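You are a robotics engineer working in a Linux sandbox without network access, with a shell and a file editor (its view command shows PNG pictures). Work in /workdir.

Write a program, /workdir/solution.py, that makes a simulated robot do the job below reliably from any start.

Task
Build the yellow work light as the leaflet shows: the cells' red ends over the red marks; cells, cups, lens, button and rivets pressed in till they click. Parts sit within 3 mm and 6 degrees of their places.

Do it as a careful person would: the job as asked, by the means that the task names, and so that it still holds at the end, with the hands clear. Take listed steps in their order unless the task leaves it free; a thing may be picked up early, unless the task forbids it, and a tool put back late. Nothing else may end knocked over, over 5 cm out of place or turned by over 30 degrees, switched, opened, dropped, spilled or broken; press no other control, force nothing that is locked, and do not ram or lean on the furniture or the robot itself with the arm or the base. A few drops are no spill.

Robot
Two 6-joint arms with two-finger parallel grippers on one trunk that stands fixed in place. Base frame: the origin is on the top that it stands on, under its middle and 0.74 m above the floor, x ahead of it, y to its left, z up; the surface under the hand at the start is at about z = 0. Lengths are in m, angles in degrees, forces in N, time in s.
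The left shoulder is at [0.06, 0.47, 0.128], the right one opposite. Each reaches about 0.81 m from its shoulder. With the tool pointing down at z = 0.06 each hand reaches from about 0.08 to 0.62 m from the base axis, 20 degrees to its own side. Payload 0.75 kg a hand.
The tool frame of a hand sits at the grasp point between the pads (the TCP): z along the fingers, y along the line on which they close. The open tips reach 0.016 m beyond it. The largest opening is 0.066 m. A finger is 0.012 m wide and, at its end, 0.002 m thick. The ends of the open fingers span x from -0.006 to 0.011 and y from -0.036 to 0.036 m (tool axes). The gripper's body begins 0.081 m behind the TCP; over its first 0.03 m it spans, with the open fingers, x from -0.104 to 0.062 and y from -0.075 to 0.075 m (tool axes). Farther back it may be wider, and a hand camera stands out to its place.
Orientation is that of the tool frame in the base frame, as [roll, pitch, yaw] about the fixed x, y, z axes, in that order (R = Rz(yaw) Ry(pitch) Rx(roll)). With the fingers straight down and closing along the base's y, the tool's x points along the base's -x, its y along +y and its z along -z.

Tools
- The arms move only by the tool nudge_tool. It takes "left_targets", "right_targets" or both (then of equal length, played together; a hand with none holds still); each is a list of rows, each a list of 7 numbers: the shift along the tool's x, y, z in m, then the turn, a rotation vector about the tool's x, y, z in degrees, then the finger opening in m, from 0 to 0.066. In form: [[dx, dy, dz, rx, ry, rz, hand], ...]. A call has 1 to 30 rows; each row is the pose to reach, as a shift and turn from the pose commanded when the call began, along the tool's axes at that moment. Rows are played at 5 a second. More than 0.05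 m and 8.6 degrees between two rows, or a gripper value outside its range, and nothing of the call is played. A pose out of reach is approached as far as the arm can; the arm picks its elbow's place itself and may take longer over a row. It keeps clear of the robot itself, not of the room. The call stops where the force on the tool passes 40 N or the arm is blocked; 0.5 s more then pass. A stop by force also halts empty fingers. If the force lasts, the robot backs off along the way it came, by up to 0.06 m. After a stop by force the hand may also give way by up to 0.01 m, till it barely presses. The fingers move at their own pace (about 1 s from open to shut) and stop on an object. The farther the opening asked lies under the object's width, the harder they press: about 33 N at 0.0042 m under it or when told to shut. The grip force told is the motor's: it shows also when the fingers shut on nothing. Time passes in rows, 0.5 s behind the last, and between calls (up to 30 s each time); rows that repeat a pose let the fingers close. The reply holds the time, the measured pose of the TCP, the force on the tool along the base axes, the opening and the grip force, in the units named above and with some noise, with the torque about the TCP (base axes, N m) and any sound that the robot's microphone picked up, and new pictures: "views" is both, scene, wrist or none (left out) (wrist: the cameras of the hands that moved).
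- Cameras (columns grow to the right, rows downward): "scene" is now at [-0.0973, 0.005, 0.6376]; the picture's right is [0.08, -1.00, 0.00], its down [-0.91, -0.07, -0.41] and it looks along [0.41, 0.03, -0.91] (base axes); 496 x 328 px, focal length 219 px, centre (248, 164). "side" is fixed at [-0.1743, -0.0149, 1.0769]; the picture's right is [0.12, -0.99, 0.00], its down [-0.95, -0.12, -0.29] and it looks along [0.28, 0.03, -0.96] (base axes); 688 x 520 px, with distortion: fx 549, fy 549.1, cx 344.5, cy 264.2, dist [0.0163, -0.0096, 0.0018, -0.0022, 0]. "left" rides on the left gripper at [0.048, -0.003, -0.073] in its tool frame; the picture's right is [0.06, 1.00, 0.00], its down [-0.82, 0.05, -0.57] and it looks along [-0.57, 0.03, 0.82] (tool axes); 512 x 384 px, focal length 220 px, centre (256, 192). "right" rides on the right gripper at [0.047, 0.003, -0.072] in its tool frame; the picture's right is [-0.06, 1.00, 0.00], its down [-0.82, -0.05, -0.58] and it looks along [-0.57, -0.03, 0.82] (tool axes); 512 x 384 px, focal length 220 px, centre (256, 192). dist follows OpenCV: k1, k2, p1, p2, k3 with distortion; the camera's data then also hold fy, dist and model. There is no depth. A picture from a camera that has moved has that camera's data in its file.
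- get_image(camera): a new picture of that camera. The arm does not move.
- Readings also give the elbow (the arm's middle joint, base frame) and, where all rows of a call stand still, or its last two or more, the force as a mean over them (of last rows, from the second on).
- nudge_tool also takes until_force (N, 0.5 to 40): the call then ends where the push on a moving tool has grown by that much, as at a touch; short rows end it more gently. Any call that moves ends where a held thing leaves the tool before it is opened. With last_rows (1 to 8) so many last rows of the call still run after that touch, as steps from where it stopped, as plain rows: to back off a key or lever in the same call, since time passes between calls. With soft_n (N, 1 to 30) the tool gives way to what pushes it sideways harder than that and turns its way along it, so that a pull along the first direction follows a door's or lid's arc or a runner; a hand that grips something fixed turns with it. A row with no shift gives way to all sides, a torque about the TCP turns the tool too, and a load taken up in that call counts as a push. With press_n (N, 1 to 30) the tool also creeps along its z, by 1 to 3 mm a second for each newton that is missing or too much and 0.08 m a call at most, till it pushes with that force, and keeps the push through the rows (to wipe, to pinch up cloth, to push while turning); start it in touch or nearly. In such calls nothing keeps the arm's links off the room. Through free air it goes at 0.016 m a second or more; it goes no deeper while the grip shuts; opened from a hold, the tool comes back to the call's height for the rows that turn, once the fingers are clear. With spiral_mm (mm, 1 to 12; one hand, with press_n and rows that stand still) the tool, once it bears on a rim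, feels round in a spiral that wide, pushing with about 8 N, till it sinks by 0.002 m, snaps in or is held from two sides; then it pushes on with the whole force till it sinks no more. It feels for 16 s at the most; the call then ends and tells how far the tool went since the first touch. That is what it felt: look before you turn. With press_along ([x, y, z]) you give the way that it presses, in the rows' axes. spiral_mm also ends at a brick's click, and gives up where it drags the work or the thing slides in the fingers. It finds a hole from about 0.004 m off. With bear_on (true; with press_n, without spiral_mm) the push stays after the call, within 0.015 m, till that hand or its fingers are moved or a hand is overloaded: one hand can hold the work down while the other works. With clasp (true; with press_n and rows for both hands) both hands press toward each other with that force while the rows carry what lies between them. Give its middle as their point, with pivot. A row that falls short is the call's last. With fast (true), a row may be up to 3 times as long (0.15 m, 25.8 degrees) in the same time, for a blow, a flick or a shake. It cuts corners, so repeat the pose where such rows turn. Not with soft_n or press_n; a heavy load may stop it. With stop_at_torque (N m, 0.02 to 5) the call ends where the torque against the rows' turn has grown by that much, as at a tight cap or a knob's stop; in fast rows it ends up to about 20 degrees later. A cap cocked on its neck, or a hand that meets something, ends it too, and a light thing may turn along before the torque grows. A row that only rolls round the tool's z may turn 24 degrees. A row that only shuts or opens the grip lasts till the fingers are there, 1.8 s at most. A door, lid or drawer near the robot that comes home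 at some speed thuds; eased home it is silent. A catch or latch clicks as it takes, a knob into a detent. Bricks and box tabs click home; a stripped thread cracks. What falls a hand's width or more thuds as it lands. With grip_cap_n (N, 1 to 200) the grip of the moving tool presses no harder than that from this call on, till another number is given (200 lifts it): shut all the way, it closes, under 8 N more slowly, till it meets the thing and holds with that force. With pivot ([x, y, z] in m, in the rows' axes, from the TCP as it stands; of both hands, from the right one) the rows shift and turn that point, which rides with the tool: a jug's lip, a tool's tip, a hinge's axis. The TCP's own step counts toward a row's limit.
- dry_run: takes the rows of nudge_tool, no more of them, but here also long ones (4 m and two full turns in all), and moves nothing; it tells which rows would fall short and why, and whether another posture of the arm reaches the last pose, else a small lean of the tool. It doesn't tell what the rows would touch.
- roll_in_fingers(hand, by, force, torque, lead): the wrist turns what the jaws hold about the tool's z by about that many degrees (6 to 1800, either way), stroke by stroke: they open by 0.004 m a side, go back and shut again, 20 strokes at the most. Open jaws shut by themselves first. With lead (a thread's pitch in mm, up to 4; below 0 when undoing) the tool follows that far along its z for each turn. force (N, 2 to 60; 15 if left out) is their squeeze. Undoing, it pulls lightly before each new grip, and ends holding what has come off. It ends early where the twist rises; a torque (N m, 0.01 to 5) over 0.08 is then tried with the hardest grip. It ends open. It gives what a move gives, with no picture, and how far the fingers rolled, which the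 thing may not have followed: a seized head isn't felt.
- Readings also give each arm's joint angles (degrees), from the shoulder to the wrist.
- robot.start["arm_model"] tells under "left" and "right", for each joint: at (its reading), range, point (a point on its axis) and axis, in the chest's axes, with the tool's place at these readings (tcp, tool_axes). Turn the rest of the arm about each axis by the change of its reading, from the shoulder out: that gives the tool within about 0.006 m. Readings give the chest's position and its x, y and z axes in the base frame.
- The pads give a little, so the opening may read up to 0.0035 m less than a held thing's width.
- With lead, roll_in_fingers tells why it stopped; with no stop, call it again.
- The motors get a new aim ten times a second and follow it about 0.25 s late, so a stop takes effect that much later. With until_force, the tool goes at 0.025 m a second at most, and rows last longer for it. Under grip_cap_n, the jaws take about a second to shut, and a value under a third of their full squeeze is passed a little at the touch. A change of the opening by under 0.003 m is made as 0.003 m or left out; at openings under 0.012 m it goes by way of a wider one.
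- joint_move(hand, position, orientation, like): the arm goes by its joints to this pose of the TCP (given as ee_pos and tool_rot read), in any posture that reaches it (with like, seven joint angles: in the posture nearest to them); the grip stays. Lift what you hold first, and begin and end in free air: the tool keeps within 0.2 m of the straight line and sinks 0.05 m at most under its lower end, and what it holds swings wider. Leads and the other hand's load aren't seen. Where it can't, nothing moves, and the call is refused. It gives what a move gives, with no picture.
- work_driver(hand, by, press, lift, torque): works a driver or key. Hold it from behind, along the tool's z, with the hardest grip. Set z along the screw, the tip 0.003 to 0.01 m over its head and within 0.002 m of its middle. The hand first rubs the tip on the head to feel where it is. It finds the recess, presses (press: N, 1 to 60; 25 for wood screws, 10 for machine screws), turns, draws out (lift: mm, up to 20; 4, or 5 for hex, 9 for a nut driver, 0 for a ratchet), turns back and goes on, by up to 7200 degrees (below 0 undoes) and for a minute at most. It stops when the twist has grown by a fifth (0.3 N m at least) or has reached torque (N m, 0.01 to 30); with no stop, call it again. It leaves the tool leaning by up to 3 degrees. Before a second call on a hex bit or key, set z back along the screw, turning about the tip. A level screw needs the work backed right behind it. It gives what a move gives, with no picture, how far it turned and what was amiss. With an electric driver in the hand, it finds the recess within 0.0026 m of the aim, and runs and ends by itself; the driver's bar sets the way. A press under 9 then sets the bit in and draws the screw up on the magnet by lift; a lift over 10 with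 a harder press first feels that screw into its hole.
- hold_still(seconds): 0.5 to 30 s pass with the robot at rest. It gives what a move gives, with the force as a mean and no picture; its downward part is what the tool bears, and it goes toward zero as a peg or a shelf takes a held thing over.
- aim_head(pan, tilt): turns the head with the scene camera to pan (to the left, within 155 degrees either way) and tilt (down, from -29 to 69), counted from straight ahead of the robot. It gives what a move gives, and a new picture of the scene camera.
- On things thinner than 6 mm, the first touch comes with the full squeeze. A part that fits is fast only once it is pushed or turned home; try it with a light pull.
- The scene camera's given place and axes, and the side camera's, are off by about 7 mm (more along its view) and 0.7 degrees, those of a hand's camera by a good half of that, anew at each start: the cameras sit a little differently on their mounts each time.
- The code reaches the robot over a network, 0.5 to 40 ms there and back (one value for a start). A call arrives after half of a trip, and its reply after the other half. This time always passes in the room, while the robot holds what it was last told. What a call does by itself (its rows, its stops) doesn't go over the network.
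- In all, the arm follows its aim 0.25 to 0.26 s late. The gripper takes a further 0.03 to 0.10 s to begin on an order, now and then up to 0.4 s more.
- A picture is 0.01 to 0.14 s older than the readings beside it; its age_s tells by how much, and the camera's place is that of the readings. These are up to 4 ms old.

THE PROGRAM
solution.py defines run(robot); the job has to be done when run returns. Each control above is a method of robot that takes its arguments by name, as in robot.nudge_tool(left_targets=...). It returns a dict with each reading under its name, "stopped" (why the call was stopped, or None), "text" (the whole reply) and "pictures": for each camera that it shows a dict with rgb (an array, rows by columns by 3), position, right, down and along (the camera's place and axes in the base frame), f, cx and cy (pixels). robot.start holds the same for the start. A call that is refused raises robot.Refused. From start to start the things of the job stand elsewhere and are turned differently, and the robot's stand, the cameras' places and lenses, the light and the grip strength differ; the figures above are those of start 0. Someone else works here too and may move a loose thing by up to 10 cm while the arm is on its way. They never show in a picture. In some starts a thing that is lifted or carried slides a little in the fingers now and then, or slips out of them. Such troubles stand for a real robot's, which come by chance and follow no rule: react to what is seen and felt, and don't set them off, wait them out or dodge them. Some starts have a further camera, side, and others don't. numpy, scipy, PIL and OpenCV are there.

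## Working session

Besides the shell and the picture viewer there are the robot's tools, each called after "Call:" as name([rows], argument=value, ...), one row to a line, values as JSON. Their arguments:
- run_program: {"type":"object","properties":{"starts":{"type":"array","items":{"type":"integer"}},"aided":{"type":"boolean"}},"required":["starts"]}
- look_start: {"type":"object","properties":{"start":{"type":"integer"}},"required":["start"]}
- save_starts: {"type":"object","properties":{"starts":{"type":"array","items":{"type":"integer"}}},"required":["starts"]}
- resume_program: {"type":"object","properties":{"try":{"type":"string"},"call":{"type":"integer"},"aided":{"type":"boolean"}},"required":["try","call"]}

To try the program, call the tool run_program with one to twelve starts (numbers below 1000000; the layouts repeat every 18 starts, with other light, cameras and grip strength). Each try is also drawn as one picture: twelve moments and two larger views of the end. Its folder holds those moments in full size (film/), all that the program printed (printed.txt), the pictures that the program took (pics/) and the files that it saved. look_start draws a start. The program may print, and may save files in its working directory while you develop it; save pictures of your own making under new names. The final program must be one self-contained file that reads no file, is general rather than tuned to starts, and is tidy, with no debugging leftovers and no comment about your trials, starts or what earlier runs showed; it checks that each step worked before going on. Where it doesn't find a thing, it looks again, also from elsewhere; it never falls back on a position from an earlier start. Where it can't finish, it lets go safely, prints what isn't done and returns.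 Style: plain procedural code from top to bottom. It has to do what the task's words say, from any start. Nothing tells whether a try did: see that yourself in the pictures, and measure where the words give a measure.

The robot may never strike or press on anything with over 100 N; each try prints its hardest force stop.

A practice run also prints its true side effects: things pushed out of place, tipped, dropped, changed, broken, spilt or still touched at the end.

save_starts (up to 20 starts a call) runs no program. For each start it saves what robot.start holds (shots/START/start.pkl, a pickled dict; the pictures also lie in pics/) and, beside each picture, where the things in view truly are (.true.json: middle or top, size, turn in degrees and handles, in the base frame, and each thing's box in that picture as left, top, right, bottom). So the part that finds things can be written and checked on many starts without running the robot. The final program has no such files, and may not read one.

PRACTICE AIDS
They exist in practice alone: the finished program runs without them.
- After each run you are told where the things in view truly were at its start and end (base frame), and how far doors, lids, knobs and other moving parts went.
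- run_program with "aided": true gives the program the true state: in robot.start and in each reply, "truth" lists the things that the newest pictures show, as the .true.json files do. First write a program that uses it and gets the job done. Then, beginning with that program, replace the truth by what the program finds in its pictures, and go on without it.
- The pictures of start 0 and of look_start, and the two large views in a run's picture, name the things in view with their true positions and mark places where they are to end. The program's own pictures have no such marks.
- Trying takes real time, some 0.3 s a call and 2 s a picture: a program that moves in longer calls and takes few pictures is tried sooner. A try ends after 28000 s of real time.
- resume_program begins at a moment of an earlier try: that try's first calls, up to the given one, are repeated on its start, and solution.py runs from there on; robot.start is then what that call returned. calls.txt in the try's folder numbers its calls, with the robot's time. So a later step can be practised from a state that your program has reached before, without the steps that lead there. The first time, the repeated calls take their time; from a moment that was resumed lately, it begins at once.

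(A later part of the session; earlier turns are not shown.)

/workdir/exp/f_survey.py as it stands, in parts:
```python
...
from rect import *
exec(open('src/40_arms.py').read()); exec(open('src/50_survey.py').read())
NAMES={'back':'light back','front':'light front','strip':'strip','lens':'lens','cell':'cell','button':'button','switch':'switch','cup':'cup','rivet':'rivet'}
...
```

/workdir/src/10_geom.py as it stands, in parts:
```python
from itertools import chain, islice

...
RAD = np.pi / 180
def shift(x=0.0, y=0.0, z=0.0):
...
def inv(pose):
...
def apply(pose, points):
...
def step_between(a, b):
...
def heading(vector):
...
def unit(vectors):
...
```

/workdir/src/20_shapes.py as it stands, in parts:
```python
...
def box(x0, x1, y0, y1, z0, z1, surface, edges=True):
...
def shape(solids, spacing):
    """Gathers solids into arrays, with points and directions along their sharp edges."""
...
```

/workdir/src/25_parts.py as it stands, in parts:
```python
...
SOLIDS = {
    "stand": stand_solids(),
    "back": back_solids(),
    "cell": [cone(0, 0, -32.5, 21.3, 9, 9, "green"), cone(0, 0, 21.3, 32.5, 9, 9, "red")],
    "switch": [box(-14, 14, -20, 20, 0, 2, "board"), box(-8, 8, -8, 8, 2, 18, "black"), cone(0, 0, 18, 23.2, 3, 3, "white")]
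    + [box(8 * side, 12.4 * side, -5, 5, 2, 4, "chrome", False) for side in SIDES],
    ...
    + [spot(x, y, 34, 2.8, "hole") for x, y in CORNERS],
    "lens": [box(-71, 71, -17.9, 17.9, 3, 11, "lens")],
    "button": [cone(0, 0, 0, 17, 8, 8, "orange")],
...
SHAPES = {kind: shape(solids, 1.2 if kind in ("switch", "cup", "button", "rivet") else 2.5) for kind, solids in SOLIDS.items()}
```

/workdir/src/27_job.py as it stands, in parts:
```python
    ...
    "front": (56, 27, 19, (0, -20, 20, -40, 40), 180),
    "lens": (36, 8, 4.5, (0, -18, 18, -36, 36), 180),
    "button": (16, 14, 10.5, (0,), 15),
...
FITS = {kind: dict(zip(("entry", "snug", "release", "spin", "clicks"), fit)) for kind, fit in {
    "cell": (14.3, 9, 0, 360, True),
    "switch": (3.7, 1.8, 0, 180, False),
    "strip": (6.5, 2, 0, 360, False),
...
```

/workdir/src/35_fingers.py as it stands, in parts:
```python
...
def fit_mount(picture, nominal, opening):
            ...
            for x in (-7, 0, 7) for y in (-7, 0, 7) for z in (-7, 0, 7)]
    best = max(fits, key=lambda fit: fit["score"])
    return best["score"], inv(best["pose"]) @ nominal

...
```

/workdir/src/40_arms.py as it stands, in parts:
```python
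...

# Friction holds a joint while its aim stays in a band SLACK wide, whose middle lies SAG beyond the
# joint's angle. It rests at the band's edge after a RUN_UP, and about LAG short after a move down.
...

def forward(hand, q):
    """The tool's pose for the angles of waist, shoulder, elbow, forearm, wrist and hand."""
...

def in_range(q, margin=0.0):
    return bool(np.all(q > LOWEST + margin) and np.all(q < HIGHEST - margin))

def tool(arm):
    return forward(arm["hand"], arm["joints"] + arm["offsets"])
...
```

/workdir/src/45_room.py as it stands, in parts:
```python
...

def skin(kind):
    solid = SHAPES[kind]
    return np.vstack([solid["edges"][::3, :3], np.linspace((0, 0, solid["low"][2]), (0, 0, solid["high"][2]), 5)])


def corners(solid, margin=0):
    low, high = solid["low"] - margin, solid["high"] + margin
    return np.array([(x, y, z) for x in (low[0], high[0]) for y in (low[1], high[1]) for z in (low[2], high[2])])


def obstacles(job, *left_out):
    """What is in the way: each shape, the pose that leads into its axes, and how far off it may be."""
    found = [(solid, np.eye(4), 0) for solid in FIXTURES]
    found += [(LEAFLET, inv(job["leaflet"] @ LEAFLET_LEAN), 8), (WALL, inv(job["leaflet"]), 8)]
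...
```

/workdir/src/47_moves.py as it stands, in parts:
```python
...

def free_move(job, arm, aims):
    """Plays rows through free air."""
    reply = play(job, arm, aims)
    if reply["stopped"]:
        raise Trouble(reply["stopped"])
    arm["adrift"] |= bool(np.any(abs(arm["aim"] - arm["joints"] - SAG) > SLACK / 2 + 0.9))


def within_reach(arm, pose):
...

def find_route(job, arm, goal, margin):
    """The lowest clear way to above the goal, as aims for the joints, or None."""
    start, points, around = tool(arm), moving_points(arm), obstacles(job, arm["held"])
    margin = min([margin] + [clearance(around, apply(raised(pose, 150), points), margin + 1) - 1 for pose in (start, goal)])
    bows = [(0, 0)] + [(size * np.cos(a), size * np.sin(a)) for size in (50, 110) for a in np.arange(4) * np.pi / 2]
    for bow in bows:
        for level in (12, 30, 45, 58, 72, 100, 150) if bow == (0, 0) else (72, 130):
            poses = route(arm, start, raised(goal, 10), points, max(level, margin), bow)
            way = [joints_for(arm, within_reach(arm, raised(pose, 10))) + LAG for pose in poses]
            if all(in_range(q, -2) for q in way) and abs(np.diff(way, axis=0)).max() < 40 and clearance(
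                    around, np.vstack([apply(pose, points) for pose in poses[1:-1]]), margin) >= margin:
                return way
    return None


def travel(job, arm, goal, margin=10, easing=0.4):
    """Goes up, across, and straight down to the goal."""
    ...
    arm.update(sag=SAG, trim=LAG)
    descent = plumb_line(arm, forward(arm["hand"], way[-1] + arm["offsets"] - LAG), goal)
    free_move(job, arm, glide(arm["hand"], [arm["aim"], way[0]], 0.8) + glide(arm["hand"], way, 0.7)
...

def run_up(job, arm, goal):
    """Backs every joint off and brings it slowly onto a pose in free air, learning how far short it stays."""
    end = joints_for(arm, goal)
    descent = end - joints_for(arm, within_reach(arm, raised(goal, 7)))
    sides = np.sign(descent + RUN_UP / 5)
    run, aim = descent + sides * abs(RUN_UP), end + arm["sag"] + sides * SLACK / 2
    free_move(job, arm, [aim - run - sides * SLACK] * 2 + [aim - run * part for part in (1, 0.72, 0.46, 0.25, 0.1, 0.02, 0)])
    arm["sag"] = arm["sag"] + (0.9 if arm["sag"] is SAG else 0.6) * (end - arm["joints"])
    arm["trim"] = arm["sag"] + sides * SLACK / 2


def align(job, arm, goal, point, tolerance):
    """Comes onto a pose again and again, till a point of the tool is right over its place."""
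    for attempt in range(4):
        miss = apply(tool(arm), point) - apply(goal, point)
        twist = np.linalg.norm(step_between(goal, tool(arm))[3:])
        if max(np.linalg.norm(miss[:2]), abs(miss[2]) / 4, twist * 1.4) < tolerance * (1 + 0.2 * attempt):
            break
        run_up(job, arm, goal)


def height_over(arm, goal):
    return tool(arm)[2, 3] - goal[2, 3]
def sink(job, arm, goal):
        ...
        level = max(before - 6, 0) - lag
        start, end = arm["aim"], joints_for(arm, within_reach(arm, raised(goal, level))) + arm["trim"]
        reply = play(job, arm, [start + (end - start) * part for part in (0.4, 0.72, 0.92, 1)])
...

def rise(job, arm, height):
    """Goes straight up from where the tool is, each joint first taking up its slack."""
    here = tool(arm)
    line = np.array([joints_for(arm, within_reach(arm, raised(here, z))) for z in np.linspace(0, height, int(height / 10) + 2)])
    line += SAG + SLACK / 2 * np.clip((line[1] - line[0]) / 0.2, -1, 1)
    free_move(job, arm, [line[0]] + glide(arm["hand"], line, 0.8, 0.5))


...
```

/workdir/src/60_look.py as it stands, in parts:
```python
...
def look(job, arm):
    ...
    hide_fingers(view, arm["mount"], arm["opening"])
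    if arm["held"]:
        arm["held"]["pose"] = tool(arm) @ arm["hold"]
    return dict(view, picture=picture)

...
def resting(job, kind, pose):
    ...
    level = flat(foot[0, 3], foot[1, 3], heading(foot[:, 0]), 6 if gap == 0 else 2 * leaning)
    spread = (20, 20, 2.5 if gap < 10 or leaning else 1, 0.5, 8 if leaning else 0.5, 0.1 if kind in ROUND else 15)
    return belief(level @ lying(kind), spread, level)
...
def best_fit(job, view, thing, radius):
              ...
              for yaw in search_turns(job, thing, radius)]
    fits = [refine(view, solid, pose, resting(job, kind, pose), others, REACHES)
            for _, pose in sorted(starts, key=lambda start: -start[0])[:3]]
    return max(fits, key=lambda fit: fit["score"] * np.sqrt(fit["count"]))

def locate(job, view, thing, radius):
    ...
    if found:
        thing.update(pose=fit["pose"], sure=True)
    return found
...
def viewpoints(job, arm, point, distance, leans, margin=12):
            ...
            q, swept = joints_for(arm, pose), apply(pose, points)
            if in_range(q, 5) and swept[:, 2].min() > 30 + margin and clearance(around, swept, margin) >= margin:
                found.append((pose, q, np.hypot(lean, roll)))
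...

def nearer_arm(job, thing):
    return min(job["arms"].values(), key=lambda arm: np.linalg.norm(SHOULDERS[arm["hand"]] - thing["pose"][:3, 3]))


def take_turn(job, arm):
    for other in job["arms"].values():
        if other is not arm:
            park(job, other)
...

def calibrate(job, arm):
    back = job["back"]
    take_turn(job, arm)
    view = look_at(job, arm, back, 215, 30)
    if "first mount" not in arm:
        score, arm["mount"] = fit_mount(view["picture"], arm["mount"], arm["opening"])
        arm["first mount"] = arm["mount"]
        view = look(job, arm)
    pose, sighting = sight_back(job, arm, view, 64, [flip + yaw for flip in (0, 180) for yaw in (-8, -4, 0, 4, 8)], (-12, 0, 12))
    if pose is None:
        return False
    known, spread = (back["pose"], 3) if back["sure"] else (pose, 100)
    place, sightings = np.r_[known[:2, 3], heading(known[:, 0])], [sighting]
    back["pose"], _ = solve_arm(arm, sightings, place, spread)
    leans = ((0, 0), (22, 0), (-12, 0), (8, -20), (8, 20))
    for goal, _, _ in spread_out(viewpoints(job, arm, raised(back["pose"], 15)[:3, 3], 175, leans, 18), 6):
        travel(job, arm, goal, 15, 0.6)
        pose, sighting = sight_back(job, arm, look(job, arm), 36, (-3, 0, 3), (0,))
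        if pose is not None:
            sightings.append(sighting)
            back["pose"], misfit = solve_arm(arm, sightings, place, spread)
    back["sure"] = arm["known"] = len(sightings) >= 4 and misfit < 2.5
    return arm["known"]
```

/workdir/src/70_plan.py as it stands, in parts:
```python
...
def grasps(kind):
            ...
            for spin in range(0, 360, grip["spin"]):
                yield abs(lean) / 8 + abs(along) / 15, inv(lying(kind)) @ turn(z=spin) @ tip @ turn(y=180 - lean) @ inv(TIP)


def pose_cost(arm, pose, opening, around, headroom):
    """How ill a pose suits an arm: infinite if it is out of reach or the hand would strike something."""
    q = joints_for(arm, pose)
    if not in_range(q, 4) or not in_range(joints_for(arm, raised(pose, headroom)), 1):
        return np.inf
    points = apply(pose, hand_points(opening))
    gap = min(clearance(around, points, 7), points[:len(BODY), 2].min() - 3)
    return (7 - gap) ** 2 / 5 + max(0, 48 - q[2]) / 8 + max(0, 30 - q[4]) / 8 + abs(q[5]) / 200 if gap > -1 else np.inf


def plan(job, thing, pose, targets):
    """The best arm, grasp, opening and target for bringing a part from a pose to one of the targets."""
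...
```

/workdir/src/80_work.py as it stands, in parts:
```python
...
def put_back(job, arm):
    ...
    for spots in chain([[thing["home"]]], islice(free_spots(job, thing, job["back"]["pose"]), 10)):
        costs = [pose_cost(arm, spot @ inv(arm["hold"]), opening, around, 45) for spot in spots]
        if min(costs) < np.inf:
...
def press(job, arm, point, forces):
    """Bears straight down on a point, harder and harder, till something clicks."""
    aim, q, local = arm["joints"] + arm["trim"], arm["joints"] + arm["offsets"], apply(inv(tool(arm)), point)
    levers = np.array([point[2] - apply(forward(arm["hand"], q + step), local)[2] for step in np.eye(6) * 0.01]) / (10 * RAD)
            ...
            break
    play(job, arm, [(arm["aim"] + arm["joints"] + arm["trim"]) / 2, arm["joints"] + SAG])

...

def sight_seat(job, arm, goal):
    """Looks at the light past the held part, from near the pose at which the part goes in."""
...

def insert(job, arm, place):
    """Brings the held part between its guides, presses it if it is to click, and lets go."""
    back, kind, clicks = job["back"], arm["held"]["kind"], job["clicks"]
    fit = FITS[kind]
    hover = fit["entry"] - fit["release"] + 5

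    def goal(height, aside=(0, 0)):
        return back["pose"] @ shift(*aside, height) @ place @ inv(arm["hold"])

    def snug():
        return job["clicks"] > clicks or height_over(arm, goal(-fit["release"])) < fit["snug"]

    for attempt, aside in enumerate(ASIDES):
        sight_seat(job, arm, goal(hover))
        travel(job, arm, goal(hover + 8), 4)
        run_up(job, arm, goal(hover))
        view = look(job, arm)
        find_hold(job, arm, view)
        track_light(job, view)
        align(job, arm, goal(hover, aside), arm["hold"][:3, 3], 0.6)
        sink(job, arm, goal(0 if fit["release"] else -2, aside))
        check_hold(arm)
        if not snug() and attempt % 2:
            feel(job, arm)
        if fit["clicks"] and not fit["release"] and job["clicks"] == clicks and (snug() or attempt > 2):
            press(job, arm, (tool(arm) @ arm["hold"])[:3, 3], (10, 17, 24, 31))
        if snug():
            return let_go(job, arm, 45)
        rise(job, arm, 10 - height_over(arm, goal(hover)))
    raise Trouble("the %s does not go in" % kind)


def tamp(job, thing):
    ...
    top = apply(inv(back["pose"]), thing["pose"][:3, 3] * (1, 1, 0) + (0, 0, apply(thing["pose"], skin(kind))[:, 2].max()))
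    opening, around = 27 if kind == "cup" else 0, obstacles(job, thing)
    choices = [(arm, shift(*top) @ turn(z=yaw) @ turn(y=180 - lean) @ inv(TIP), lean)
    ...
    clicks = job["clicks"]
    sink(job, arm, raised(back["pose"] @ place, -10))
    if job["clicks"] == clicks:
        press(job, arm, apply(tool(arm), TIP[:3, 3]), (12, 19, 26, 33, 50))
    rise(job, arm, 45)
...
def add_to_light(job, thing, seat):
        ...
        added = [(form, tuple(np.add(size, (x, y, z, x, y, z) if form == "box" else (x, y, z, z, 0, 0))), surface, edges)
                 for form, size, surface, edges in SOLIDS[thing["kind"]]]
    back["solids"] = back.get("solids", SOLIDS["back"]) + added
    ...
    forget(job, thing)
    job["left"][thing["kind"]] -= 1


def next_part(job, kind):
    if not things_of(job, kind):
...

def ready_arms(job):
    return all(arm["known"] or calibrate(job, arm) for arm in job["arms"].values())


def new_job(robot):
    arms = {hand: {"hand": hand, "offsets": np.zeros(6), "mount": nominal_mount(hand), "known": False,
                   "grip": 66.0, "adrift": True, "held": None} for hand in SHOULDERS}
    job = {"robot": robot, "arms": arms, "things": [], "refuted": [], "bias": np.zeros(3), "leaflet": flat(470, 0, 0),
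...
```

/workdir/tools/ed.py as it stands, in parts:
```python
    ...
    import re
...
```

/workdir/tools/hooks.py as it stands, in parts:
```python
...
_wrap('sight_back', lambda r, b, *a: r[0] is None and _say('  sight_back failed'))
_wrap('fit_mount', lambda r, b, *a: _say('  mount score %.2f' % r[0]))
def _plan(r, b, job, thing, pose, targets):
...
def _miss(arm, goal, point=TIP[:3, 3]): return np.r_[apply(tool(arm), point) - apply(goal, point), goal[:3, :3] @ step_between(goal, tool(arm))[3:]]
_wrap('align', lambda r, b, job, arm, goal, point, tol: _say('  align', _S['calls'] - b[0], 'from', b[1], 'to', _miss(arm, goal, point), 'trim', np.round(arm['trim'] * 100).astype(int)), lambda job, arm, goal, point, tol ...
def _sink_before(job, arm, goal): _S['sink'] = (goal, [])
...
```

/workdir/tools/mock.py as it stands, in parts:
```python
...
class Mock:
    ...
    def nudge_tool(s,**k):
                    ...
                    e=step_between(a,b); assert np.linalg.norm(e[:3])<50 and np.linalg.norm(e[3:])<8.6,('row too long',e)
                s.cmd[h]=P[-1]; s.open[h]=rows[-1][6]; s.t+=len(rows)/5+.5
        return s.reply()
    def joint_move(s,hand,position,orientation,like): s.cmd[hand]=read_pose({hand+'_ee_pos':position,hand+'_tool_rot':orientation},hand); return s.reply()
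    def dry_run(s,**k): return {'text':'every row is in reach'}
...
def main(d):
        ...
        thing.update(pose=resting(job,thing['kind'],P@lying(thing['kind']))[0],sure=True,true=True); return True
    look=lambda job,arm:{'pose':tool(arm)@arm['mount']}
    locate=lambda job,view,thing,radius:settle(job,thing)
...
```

```bash
cd /workdir && cp -r src /tmp/src_016 && python3 - <<'E'
import sys; sys.path.insert(0,'tools')
from ed import *
# friction model
s=open('src/40_arms.py').read()
a=s.index('# Friction holds'); b=s.index('def forward')
s=s[:a]+'''# Friction holds a joint while its aim stays within SLACK of a point SAG beyond the joint's angle;
# the shoulder's share grows with the reach. A joint rests at the edge of that band after a RUN_UP.
# Under load it yields by GIVE degrees for each N m.
SLACK = np.array([0.14, 0.94, 0.37, 0.14, 0.15, 0.16])
SAG = np.array([0.0, -1.11, -0.44, 0.0, 0.0, 0.0])
RUN_UP = np.array([0.3, 0.7, 0.3, -0.6, -0.3, 0.5])
DOWNWARD = np.array([0, 1, 1, 0, -1, 0])
GIVE = 1 / np.array([3.0, 5.8, 6.0, 1.4, 1.4, 0.7])


'''+s[b:]
open('src/40_arms.py','w').write(s)
sub('40_arms.py','''def in_range(q, margin=0.0):''','''def lead(q, sides):
    """How far beyond these angles the aims must lie for joints that move to these sides to get there."""
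    reach = UPPER_ARM * np.sin(q[1] * RAD) + ELBOW_OFFSET * np.cos(q[1] * RAD) + FOREARM * np.sin((q[1] + q[2]) * RAD)
    return (SAG + SLACK * sides) * (1, reach / 500, 1, 1, 1, 1)


def in_range(q, margin=0.0):''')
fn('47_moves.py','free_move','''
def free_move(job, arm, aims):
    """Plays rows through free air."""
    reply = play(job, arm, aims)
    if reply["stopped"]:
        raise Trouble(reply["stopped"])
    arm["adrift"] |= bool(np.any(abs(arm["aim"] - arm["joints"] - lead(arm["joints"], 0)) > SLACK + 0.9))
''')
fn('47_moves.py','find_route','''
def find_route(job, arm, goal, margin):
    """The lowest clear way to above the goal, as joint angles, or None."""
    start, points, around = tool(arm), moving_points(arm), obstacles(job, arm["held"])
    around = [(solid, into, doubt - margin + min(margin, *(clearance([(solid, into, doubt)], apply(raised(pose, 100), points), margin + 2) - 2
                                                           for pose in (start, goal)))) for solid, into, doubt in around]
    bows = [(0, 0)] + [(size * np.cos(a), size * np.sin(a)) for size in (50, 110) for a in np.arange(4) * np.pi / 2]
    for bow in bows:
        for level in (16, 30, 45, 60, 75, 100, 150) if bow == (0, 0) else (75, 130):
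            poses = route(arm, start, raised(goal, 10), points, max(level, margin), bow)
            way = [joints_for(arm, pose) for pose in poses]
            if all(in_range(q, -2) for q in way) and abs(np.diff(way, axis=0)).max() < 40 and clearance(
                    around, np.vstack([apply(pose, points) for pose in poses[1:-1]]), margin) >= margin:
                return way
    return None
''')
fn('47_moves.py','travel','''
def travel(job, arm, goal, margin=14, easing=0.4):
    """Goes up, across, and straight down to the goal."""
    if arm["adrift"]:
        rise(job, arm, 15)
        reset_aim(job, arm)
    way = find_route(job, arm, goal, margin)
    if way is None:
        raise Trouble("no clear way")
    across = [q + lead(q, -DOWNWARD) for q in way]
    top = forward(arm["hand"], way[-1] + arm["offsets"])[2, 3] - goal[2, 3]
    down = [q + lead(q, DOWNWARD) for q in plumb_line(arm, goal, top)[::-1]]
    arm.update(bias=np.zeros(6), sides=DOWNWARD)
    free_move(job, arm, glide(arm["hand"], [arm["aim"], across[0]], 0.8) + glide(arm["hand"], across, 0.7)
              + glide(arm["hand"], across[-1:] + down, easing))
    check_hold(arm)
''')
fn('47_moves.py','plumb_line','''
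def plumb_line(arm, pose, height):
    """The joint angles along the way from a pose straight up."""
    return [joints_for(arm, within_reach(arm, raised(pose, z))) for z in np.linspace(0, height, int(height / 10) + 2)]


def aim_at(arm, q):
    """The aims that bring the joints to these angles, going on as they last came down."""
    return q + lead(q, arm["sides"]) + arm["bias"]
''')
fn('47_moves.py','run_up','''
def run_up(job, arm, goal):
    """Backs every joint off and brings it slowly onto a pose in free air, learning how far short it stays."""
    end, above = plumb_line(arm, goal, 7)
    arm["sides"] = np.sign(end - above + RUN_UP / 5)
    run, aim = end - above + arm["sides"] * abs(RUN_UP), aim_at(arm, end)
    back = end - run + lead(end, -arm["sides"]) + arm["bias"]
    free_move(job, arm, [back] * 2 + [aim - run * part for part in (1, 0.72, 0.46, 0.25, 0.1, 0.02, 0)])
    arm["bias"] = np.clip(arm["bias"] + 0.7 * (end - arm["joints"]), -1.5, 1.5)
''')
fn('47_moves.py','align','''
def align(job, arm, goal, point, tolerance):
    """Comes onto a pose again and again, till a point of the tool is right over its place."""
    for attempt in range(6):
        miss = apply(tool(arm), point) - apply(goal, point)
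        twist = np.linalg.norm(step_between(goal, tool(arm))[3:])
        if max(np.linalg.norm(miss[:2]), abs(miss[2]) / 4, twist * 1.4) < tolerance + 0.08 * attempt ** 2:
            return
        run_up(job, arm, goal)
    raise Trouble("the arm does not come onto its pose")
''')
sub('47_moves.py','''joints_for(arm, within_reach(arm, raised(goal, level))) + arm["trim"]''','''aim_at(arm, joints_for(arm, within_reach(arm, raised(goal, level))))''')
fn('47_moves.py','rise','''
def rise(job, arm, height):
    """Goes straight up from where the tool is, each joint first taking up its slack."""
    line = plumb_line(arm, tool(arm), max(height, 5))
    line = [q + lead(q, np.clip((line[1] - line[0]) / 0.2, -1, 1)) for q in line]
    free_move(job, arm, line[:1] + glide(arm["hand"], line, 0.8, 0.5))
''')
sub('80_work.py','''aim, q, local = arm["joints"] + arm["trim"],''','''aim, q, local = aim_at(arm, arm["joints"]),''')
sub('80_work.py','''[(arm["aim"] + arm["joints"] + arm["trim"]) / 2, arm["joints"] + SAG]''','''[(arm["aim"] + aim_at(arm, arm["joints"])) / 2, arm["joints"] + lead(arm["joints"], 0)]''')
# skins
fn('45_room.py','skin','''
@cache
def skin(kind):
    """Points all over the space that a part takes up."""
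    solid = SHAPES[kind]
    low, high = np.minimum(solid["low"], 0), solid["high"]
    points = np.stack(np.meshgrid(*(np.linspace(a, b, int((b - a) / 12) + 3) for a, b in zip(low, high))), -1).reshape(-1, 3)
    points = points[np.any((points == low) | (points == high), axis=1)]
    if not len(solid["boxes"]):
        points[:, :2] /= np.maximum(np.linalg.norm(points[:, :2], axis=1, keepdims=True) / high[0], 1)
    return points
''')
sub('10_geom.py','from itertools','from functools import cache\nfrom itertools')
sub('45_room.py','found = [(solid, np.eye(4), 0) for solid in FIXTURES]','found = [(solid, np.eye(4), doubt) for solid, doubt in zip(FIXTURES, (14, 0, 0, 0))]')
sub('25_parts.py','box(-71, 71, -17.9, 17.9, 3, 11, "lens")','box(-70.8, 70.8, -17.7, 17.7, 3, 11, "lens")')
sub('27_job.py','"lens": (36, 8, 4.5, (0, -18, 18, -36, 36), 180)','"lens": (36, 8.5, 5.8, (-38, -26, -12, 0, 20), 180)')
sub('70_plan.py','abs(along) / 15,','abs(along - grip["alongs"][0]) / 15,')
E
grep -n "trim\|LAG\|\"sag\"" src/*.py tools/hooks.py tools/mock.py | cut -c1-160
```

```text
tools/hooks.py:64:_wrap('align', lambda r, b, job, arm, goal, point, tol: _say('  align', _S['calls'] - b[0], 'from', b[1], 'to', _miss(arm, goal, point), 'trim
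tools/mock.py:15:            q=inverse(h,s.cmd[h])-LAG; T=forward(h,q); r[h+'_ee_pos']=T[:3,3]/1000; r[h+'_tool_rot']=Rotation.from_matrix(T[:3,:3]).as_euler('x
```

```bash
cd /workdir && python3 - <<'E'
import sys; sys.path.insert(0,'tools')
from ed import *
fn('47_moves.py','find_route','''
def find_route(job, arm, goal, margin):
    """The lowest clear way to above the goal, as joint angles, or None."""
    start, points, around = tool(arm), moving_points(arm), []
    for solid, into, doubt in obstacles(job, arm["held"]):
        ends = min(clearance([(solid, into, doubt)], apply(raised(pose, 100), points), margin + 2) for pose in (start, goal))
        around.append((solid, into, doubt - (margin + 2 - ends)))
    bows = [(0, 0)] + [(size * np.cos(a), size * np.sin(a)) for size in (50, 110) for a in np.arange(4) * np.pi / 2]
    for bow in bows:
        for level in (16, 30, 45, 60, 75, 100, 150) if bow == (0, 0) else (75, 130):
            poses = route(arm, start, raised(goal, 10), points, max(level, margin), bow)
            way = [joints_for(arm, pose) for pose in poses]
            if all(in_range(q, -2) for q in way) and abs(np.diff(way, axis=0)).max() < 40 and clearance(
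                    around, np.vstack([apply(pose, points) for pose in poses[1:-1]]), margin) >= margin:
                return way
    return None
''')
sub('60_look.py','''    spread = (20, 20, 2.5 if gap < 10 or leaning else 1, 0.5,''','''    spread = (20, 20, 2.5 if gap < 10 or leaning else 0.15 if kind == "lens" else 1, 0.5,''')
sub('60_look.py','''    fits = [refine(view, solid, pose, resting(job, kind, pose), others, REACHES)
            for _, pose in sorted(starts, key=lambda start: -start[0])[:3]]
''','''    fits = []
    for _, pose in sorted(starts, key=lambda start: -start[0])[:3]:
        level, certainty = resting(job, kind, pose)
        fits.append(refine(view, solid, pose, (shift(*(thing["pose"] - level)[:2, 3]) @ level, certainty), others, REACHES))
''')
sub('60_look.py','''thing.update(pose=fit["pose"], sure=True)''','''thing.update(pose=fit["pose"], sure=True, certainty=fit["certainty"])''')
sub('60_look.py','''    if arm["held"]:
        arm["held"]["pose"] = tool(arm) @ arm["hold"]
''','''    arm["lens"] = {key: view[key] for key in ("f", "centre", "open")}
    if arm["held"]:
        arm["held"]["pose"] = tool(arm) @ arm["hold"]
'''.replace('"lens"]','"optics"]'))
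fn('80_work.py','sight_seat','''
def doubt_at(point, certainty):
    """How far sideways a point of the light may be off, where a picture gives its pose this certainty."""
    lever = np.c_[np.eye(3), np.cross(np.eye(3), point).T * RAD][:2]
    return np.sqrt(np.linalg.eigvalsh(lever @ np.linalg.inv(certainty / 8 + belief(np.eye(4), (5, 5, 2, 1, 1, 3))[1]) @ lever.T).max())


def foresee(job, arm, pose):
    """The certainty that a picture from this pose would give of the light, past the held part."""
    back, view = job["back"], dict(arm["optics"], pose=pose @ arm["mount"])
    lines = outline(view, shape_of(back), back["pose"], [(shape_of(arm["held"]), pose @ arm["hold"])])
    seen = inv(view["pose"]) @ back["pose"]
    slopes = edge_slopes(view, seen, lines["edges"][:, :3], image_normals(view, seen, lines["edges"])[1])
    return 0.6 * slopes.T @ (slopes * lines["weight"][:, None])


def sight_seat(job, arm, goal, seat):
    """Looks at the light past the held part, from near the pose at which the part goes in."""
    back, around, choices = job["back"], obstacles(job, arm["held"]), []
    beside = unit(goal[:3, 1] * (1, 1, 0))
    for forth, aside in ((forth, aside) for forth in (-15, 15, 50, 85) for aside in (0, -60, 60)):
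        pose = within_reach(arm, shift(*(forth * np.cross((0, 0, 1), beside) + aside * beside)) @ raised(goal, 30))
        if suits(arm, pose, 0) and clearance(around, apply(pose, moving_points(arm)), 8) >= 8:
            choices.append((doubt_at(seat, foresee(job, arm, pose)) + np.hypot(forth, aside) / 250, pose))
    for _, pose in sorted(choices, key=lambda choice: choice[0])[:3]:
        travel(job, arm, pose, easing=0.6)
        view = look(job, arm)
        if (locate(job, view, back, 10) or locate(job, view, back, 28)) and doubt_at(seat, back["certainty"]) < 1.5:
            return
    job["light lost"] = True
    raise Trouble("the light is not where it was")
''')
sub('40_arms.py','''def tool(arm):''','''def suits(arm, pose, margin):
    """Whether an arm reaches a pose with some degrees to spare, without stretching past the mast."""
    wrist = apply(pose, (0, 0, -WRIST_TO_TCP))
    return in_range(joints_for(arm, pose), margin) and (wrist[0] > 60 or wrist[1] * np.sign(SHOULDERS[arm["hand"]][1]) > 40)


def tool(arm):''')
fn('70_plan.py','pose_cost','''
def pose_cost(arm, pose, opening, around, headroom):
    """How ill a pose suits an arm: infinite if it is out of reach or the hand would strike something."""
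    if not suits(arm, pose, 4) or not suits(arm, raised(pose, headroom), 1):
        return np.inf
    q, points = joints_for(arm, pose), apply(pose, hand_points(opening))
    gap = min(clearance(around, points, 7), points[:len(BODY), 2].min() - 3)
    repeats = sum(np.linalg.norm((pose - tried)[:3] * (50, 50, 50, 1)) < 25 for tried in arm["tried"])
    awkward = max(0, 48 - q[2]) / 8 + max(0, 30 - q[4]) / 8 + abs(q[5]) / 200
    return (7 - gap) ** 2 / 5 + awkward + 1.5 * repeats if gap > -1 else np.inf
''')
sub('60_look.py','if in_range(q, 5) and swept','if suits(arm, pose, 5) and swept')
sub('80_work.py','''    take_turn(job, arm)
    arm["grip"] = choice["opening"]
''','''    arm["tried"] += [thing["pose"] @ grasp, choice["target"] @ grasp]
    take_turn(job, arm)
    arm["grip"] = choice["opening"]
''')
sub('80_work.py','''"held": None}''','''"held": None, "tried": []}''')
sub('80_work.py','''    job["left"][thing["kind"]] -= 1
''','''    job["left"][thing["kind"]] -= 1
    for arm in job["arms"].values():
        arm["tried"] = []
''')
sub('80_work.py','''for form, size, surface, edges in SOLIDS[thing["kind"]]]''','''for form, size, surface, edges in SOLIDS[thing["kind"]] if (form, surface) != ("box", "hole")]''')
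fn('80_work.py','insert','''
def insert(job, arm, place):
    """Brings the held part between its guides, presses it if it is to click, and lets go."""
    back, kind, clicks = job["back"], arm["held"]["kind"], job["clicks"]
    fit = FITS[kind]
    hover, pressed = fit["entry"] - fit["release"] + 5, fit["clicks"] and not fit["release"]

    def goal(height, aside=(0, 0)):
        return back["pose"] @ shift(*aside, height) @ place @ inv(arm["hold"])

    def under(height):
        return job["clicks"] > clicks or height_over(arm, goal(-fit["release"])) < height

    for attempt, aside in enumerate(ASIDES):
        sight_seat(job, arm, goal(hover), place[:3, 3])
        travel(job, arm, goal(hover + 5), 4)
        run_up(job, arm, goal(hover))
        view = look(job, arm)
        find_hold(job, arm, view)
        track_light(job, view)
        align(job, arm, goal(hover, aside), arm["hold"][:3, 3], 0.6)
        sink(job, arm, goal(0 if fit["release"] else -2, aside))
        check_hold(arm)
        if not under(fit["snug"]) and attempt % 2:
            feel(job, arm)
        if pressed and job["clicks"] == clicks and under(max(fit["snug"], 6)):
            press(job, arm, (10, 17, 24, 31))
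        if job["clicks"] > clicks or under(fit["snug"] + 0.25 * attempt) and (attempt or not pressed):
            return let_go(job, arm, 45)
        rise(job, arm, 10 - height_over(arm, goal(hover)))
    raise Trouble("the %s does not go in" % kind)
''')
fn('80_work.py','press','''
def press(job, arm, forces):
    """Bears straight down with the fingertips, harder and harder, till something clicks."""
    aim, q, clicks = aim_at(arm, arm["joints"]), arm["joints"] + arm["offsets"], job["clicks"]
    levers = np.array([((tool(arm) - forward(arm["hand"], q + step)) @ TIP)[2, 3] for step in np.eye(6) * 0.01]) / (10 * RAD)
    for force in forces:
        reply = play(job, arm, [aim + GIVE * levers * (force - less) for less in (3, 0, 0)])
        if job["clicks"] > clicks or reply["stopped"]:
            break
    play(job, arm, [(arm["aim"] + aim_at(arm, arm["joints"])) / 2, arm["joints"] + lead(arm["joints"], 0)])
''')
sub('80_work.py','press(job, arm, apply(tool(arm), TIP[:3, 3]), (12, 19, 26, 33, 50))','press(job, arm, (12, 19, 26, 33, 50))')
sub('80_work.py','27 if kind == "cup" else 0','12 if kind == "cup" else 0')
sub('80_work.py','raised(back["pose"] @ place, -10))','raised(back["pose"] @ place, -14))')
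sub('80_work.py','''    take_turn(job, arm)
    arm["grip"] = opening
''','''    arm["tried"].append(back["pose"] @ place)
    take_turn(job, arm)
    arm["grip"] = opening
''')
fn('60_look.py','calibrate','''
def calibrate(job, arm):
    """Tells whether the arm is known now; if not, all stays as it was."""
    back, before = job["back"], job["back"]["pose"]
    take_turn(job, arm)
    view = look_at(job, arm, back, 215, 30)
    arm["mount"] = arm["first mount"] = fit_mount(view["picture"], nominal_mount(arm["hand"]), arm["opening"])
    turns = [flip + yaw for flip in (0, 180) for yaw in (-8, -4, 0, 4, 8)]
    pose, sighting = sight_back(job, arm, look(job, arm), 64, turns, (-12, 0, 12))
    if pose is None:
        return False
    known, spread = (before, 0.6) if back["sure"] else (pose, 100)
    place, sightings = np.r_[known[:2, 3], heading(known[:, 0])], [sighting]
    back["pose"], misfit = solve_arm(arm, sightings, place, spread)
    leans = ((0, 0), (22, 0), (-12, 0), (8, -20), (8, 20))
    for goal, _, _ in spread_out(viewpoints(job, arm, raised(back["pose"], 15)[:3, 3], 175, leans, 18), 6):
        travel(job, arm, goal, 15, 0.6)
        pose, sighting = sight_back(job, arm, look(job, arm), 36, (-3, 0, 3), (0,))
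        if pose is not None:
            sightings.append(sighting)
            back["pose"], misfit = solve_arm(arm, sightings, place, spread)
    if len(sightings) >= 4 and misfit < 4:
        back["sure"] = arm["known"] = True
    else:
        back["pose"], arm["offsets"] = before, np.zeros(6)
    return arm["known"]
''')
sub('35_fingers.py','''    best = max(fits, key=lambda fit: fit["score"])
    return best["score"], inv(best["pose"]) @ nominal''','''    return inv(max(fits, key=lambda fit: fit["score"])["pose"]) @ nominal''')
fn('60_look.py','nearer_arm','''
def nearer_arm(job, thing):
    return min(job["arms"].values(), key=lambda arm: np.linalg.norm(SHOULDERS[arm["hand"]] - thing["pose"][:3, 3]) - 150 * arm["known"])
''')
fn('80_work.py','ready_arms','''
def ready_arms(job):
    job["light lost"] = not all(arm["known"] or calibrate(job, arm) for arm in job["arms"].values())
    return not job["light lost"]
''')
sub('tools/hooks.py',"""np.round(arm['trim'] * 100).astype(int)""","""np.round(arm['bias'] * 100).astype(int)""")
sub('tools/hooks.py',"""_wrap('fit_mount', lambda r, b, *a: _say('  mount score %.2f' % r[0]))""","""_wrap('sight_seat', lambda r, b, job, arm, goal, seat: _say('  sight', step_between(goal, tool(arm))[:2].round(), 'doubt %.2f' % doubt_at(seat, job['back']['certainty']), 'foreseen %.2f' % doubt_at(seat, foresee(job, arm, tool(arm)))))""")
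sub('tools/mock.py',"q=inverse(h,s.cmd[h])-LAG;","a=inverse(h,s.cmd[h]); q=s.q[h]=np.clip(s.q.get(h,a),a-lead(a,1),a-lead(a,-1));")
sub('tools/mock.py',"s.t=0","s.t=0; s.q={}")
sub('tools/mock.py',"s.cmd[h]=P[-1];","s.cmd[h]=P[-1]\n                for p in P[1:]: a=inverse(h,p); s.q[h]=np.clip(s.q.get(h,a),a-lead(a,1),a-lead(a,-1))\n                pass;")
sub('tools/mock.py',"look=lambda job,arm:{'pose':tool(arm)@arm['mount']}","""def look(job,arm):
        v={'pose':tool(arm)@arm['mount'],'f':220,'centre':np.array([256,192]),'open':np.ones((384,512),np.float32)}; hide_fingers(v,arm['mount'],arm['opening']); arm['optics']=v
        job['back']['certainty']=np.eye(6)*1000; return v""")
E
python3 - <<'E'
import sys; sys.path.insert(0,'/workdir/tools')
from snap import *
import re
for st in (23,35):
    d=rundir(16,st); tr=open(d+'/trace.txt').read().split('\n'); step=0; done=set()
    for l in tr:
        if ' STEP ' in l: step=int(l.split()[3])
        if ' track ' in l and step not in done:
            job,arm,view=snap(d,int(l.split()[0]))
            if not arm['held']: continue
            done.add(step); arm['optics']=view; goal=tool(arm); seat=STEPS[step][1][:3,3]; beside=unit(goal[:3,1]*(1,1,0)); t=time.time()
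            b=job['back']
            if 'solids' in b: b['shape']=shape([s for s in b['solids'] if (s[0],s[2])!=('box','hole')],2.5)
            R=[doubt_at(seat,foresee(job,arm,shift(*(f*np.cross((0,0,1),beside)+a*beside))@raised(goal,30))) for f in (-15,15,50,85) for a in (0,-60,60)]
            print(st,STEPS[step][0],np.array(R),'hover %.2f'%doubt_at(seat,foresee(job,arm,goal)),'%.1fs'%(time.time()-t), (np.cross((0,0,1),beside)@goal[:3,0]).round(1))
E
```

```text
23 cell [0.34 0.42 0.38 0.63 0.68 0.61 0.36 0.56 0.66 0.54 0.5  0.99] hover 0.38 0.1s 1.0
23 cell [0.42 0.45 0.43 0.39 0.56 0.52 0.32 0.47 0.76 0.28 0.44 0.46] hover 0.36 0.1s 1.0
23 switch [0.28 0.37 0.32 0.35 0.61 0.54 1.02 1.3  1.6  1.33 2.28 5.82] hover 0.30 0.1s 1.0
23 strip [5.09 0.48 0.66 5.09 0.45 0.63 2.76 0.41 0.42 2.88 0.37 0.42] hover 2.61 0.1s 1.0
23 cup [0.42 0.38 0.44 0.4  0.44 0.54 0.39 0.62 0.44 0.31 0.58 0.38] hover 0.45 0.1s 1.0
23 cup [0.46 0.35 0.47 0.39 0.36 0.47 0.2  0.32 0.32 0.22 0.36 0.24] hover 0.44 0.1s 1.0
23 cup [0.42 0.34 0.39 0.17 0.29 0.37 0.18 0.28 0.29 0.28 0.39 0.37] hover 0.18 0.1s 1.0
23 cup [0.34 0.39 0.31 0.36 0.39 0.35 0.34 0.36 0.3  0.17 0.29 0.28] hover 0.19 0.1s 1.0
23 front [5.01 0.96 0.85 5.01 0.71 0.74 5.01 0.61 0.64 5.01 0.65 0.83] hover 5.01 0.1s 1.0
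23 lens [3.16 2.63 5.05 3.63 2.81 2.96 3.05 0.81 0.51 0.9  0.71 0.48] hover 1.99 0.1s 1.0
23 button [0.37 0.45 0.44 0.62 0.62 0.61 1.23 2.58 1.37 1.47 5.03 5.03] hover 0.43 0.1s 1.0
23 rivet [0.92 1.26 1.01 1.12 1.   1.28 1.04 1.04 1.4  1.35 1.43 1.6 ] hover 0.46 0.3s 0.3
23 rivet [0.6  0.94 1.17 0.75 1.7  1.84 0.4  1.35 1.63 0.46 1.44 0.8 ] hover 0.50 0.2s 0.6
23 rivet [0.87 2.81 1.27 1.37 1.96 1.69 1.56 1.44 1.87 1.69 1.68 1.9 ] hover 0.66 0.1s 0.4
23 rivet [2.97 3.24 2.46 1.47 1.81 1.91 1.58 1.56 1.48 1.46 1.7  1.28] hover 1.11 0.2s 0.6
35 cell [0.35 0.44 0.37 0.69 0.73 0.61 0.34 0.47 0.51 0.57 0.45 0.83] hover 0.40 0.0s 1.0
35 cell [0.4  0.45 0.4  0.38 0.54 0.45 0.3  0.38 0.64 0.3  0.41 0.74] hover 0.30 0.1s 1.0
35 switch [0.42 0.45 0.45 0.62 0.68 0.58 0.59 0.87 0.71 0.59 1.03 0.92] hover 0.45 0.1s 1.0
35 strip [5.09 0.68 0.64 5.09 0.59 0.61 2.74 0.45 0.41 2.88 0.39 0.39] hover 2.58 0.1s 1.0
35 cup [0.42 0.38 0.43 0.4  0.47 0.54 0.39 0.54 0.55 0.32 0.43 0.42] hover 0.51 0.1s 1.0
35 cup [0.44 0.36 0.47 0.39 0.35 0.45 0.22 0.33 0.53 0.22 0.35 0.28] hover 0.44 0.1s 1.0
35 cup [0.28 0.31 0.34 0.22 0.3  0.23 0.3  0.31 0.36 0.41 0.44 0.88] hover 0.22 0.1s 1.0
35 cup [0.38 0.45 0.39 0.39 0.42 0.4  0.38 0.41 0.38 0.22 0.31 0.33] hover 0.26 0.1s 1.0
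35 front [5.01 1.06 0.99 5.01 0.94 0.93 5.01 0.55 0.56 5.01 0.7  0.71] hover 5.01 0.1s 1.0
35 lens [3.04 2.37 5.04 3.46 2.55 3.55 1.37 0.56 0.52 0.74 0.79 0.5 ] hover 2.04 0.2s 1.0
```

```bash
cd /workdir && python3 - <<'E'
import sys; sys.path.insert(0,'tools')
from ed import *
sub('80_work.py','''            choices.append((doubt_at(seat, foresee(job, arm, pose)) + np.hypot(forth, aside) / 250, pose))
    for _, pose in sorted(choices, key=lambda choice: choice[0])[:3]:
''','''            choices.append((doubt_at(seat, foresee(job, arm, pose)), np.hypot(forth, aside) / 250, pose))
    for doubt, _, pose in sorted(choices, key=lambda choice: sum(choice[:2]))[:3]:
''')
sub('80_work.py','''back["certainty"]) < 1.5:''','''back["certainty"]) < doubt + 1.2:''')
E
tools/tr.sh 16 23 605 757 "hold" 80; H=384 python3 tools/snap.py 16 23 1.04 623 626 680 683 720 723; (export OMP_NUM_THREADS=1; python3 tools/mock.py 0 2 4 6 8 10 12 14 16 > /tmp/m1.txt 2>&1 & python3 tools/mock.py 1 3 5 7 9 11 13 15 17 > /tmp/m2.txt 2>&1 &) 
```

```text
620 1106 hold True step [-0.3 0.2 -0.3 0 0.2 -0.1] open 10.8
626 1121 hold False step [0 0 0 0 0 -0.] open 10.8
638 1141 hold False step [0 0 0 0 0 -0.] open 10.8
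675 1202 hold True step [-0.2 0 0.1 0 0.3 0.] open 10.9
683 1219 hold True step [0.2 0 0 0 -0.1 0.] open 10.9
718 1276 hold True step [0.2 0.1 0.1 0 0.1 -0.1] open 10.8
723 1287 hold False step [0 0 0 0 0 -0.] open 10.8
735 1307 hold False step [0 0 0 0 0 -0.] open 10.8
```

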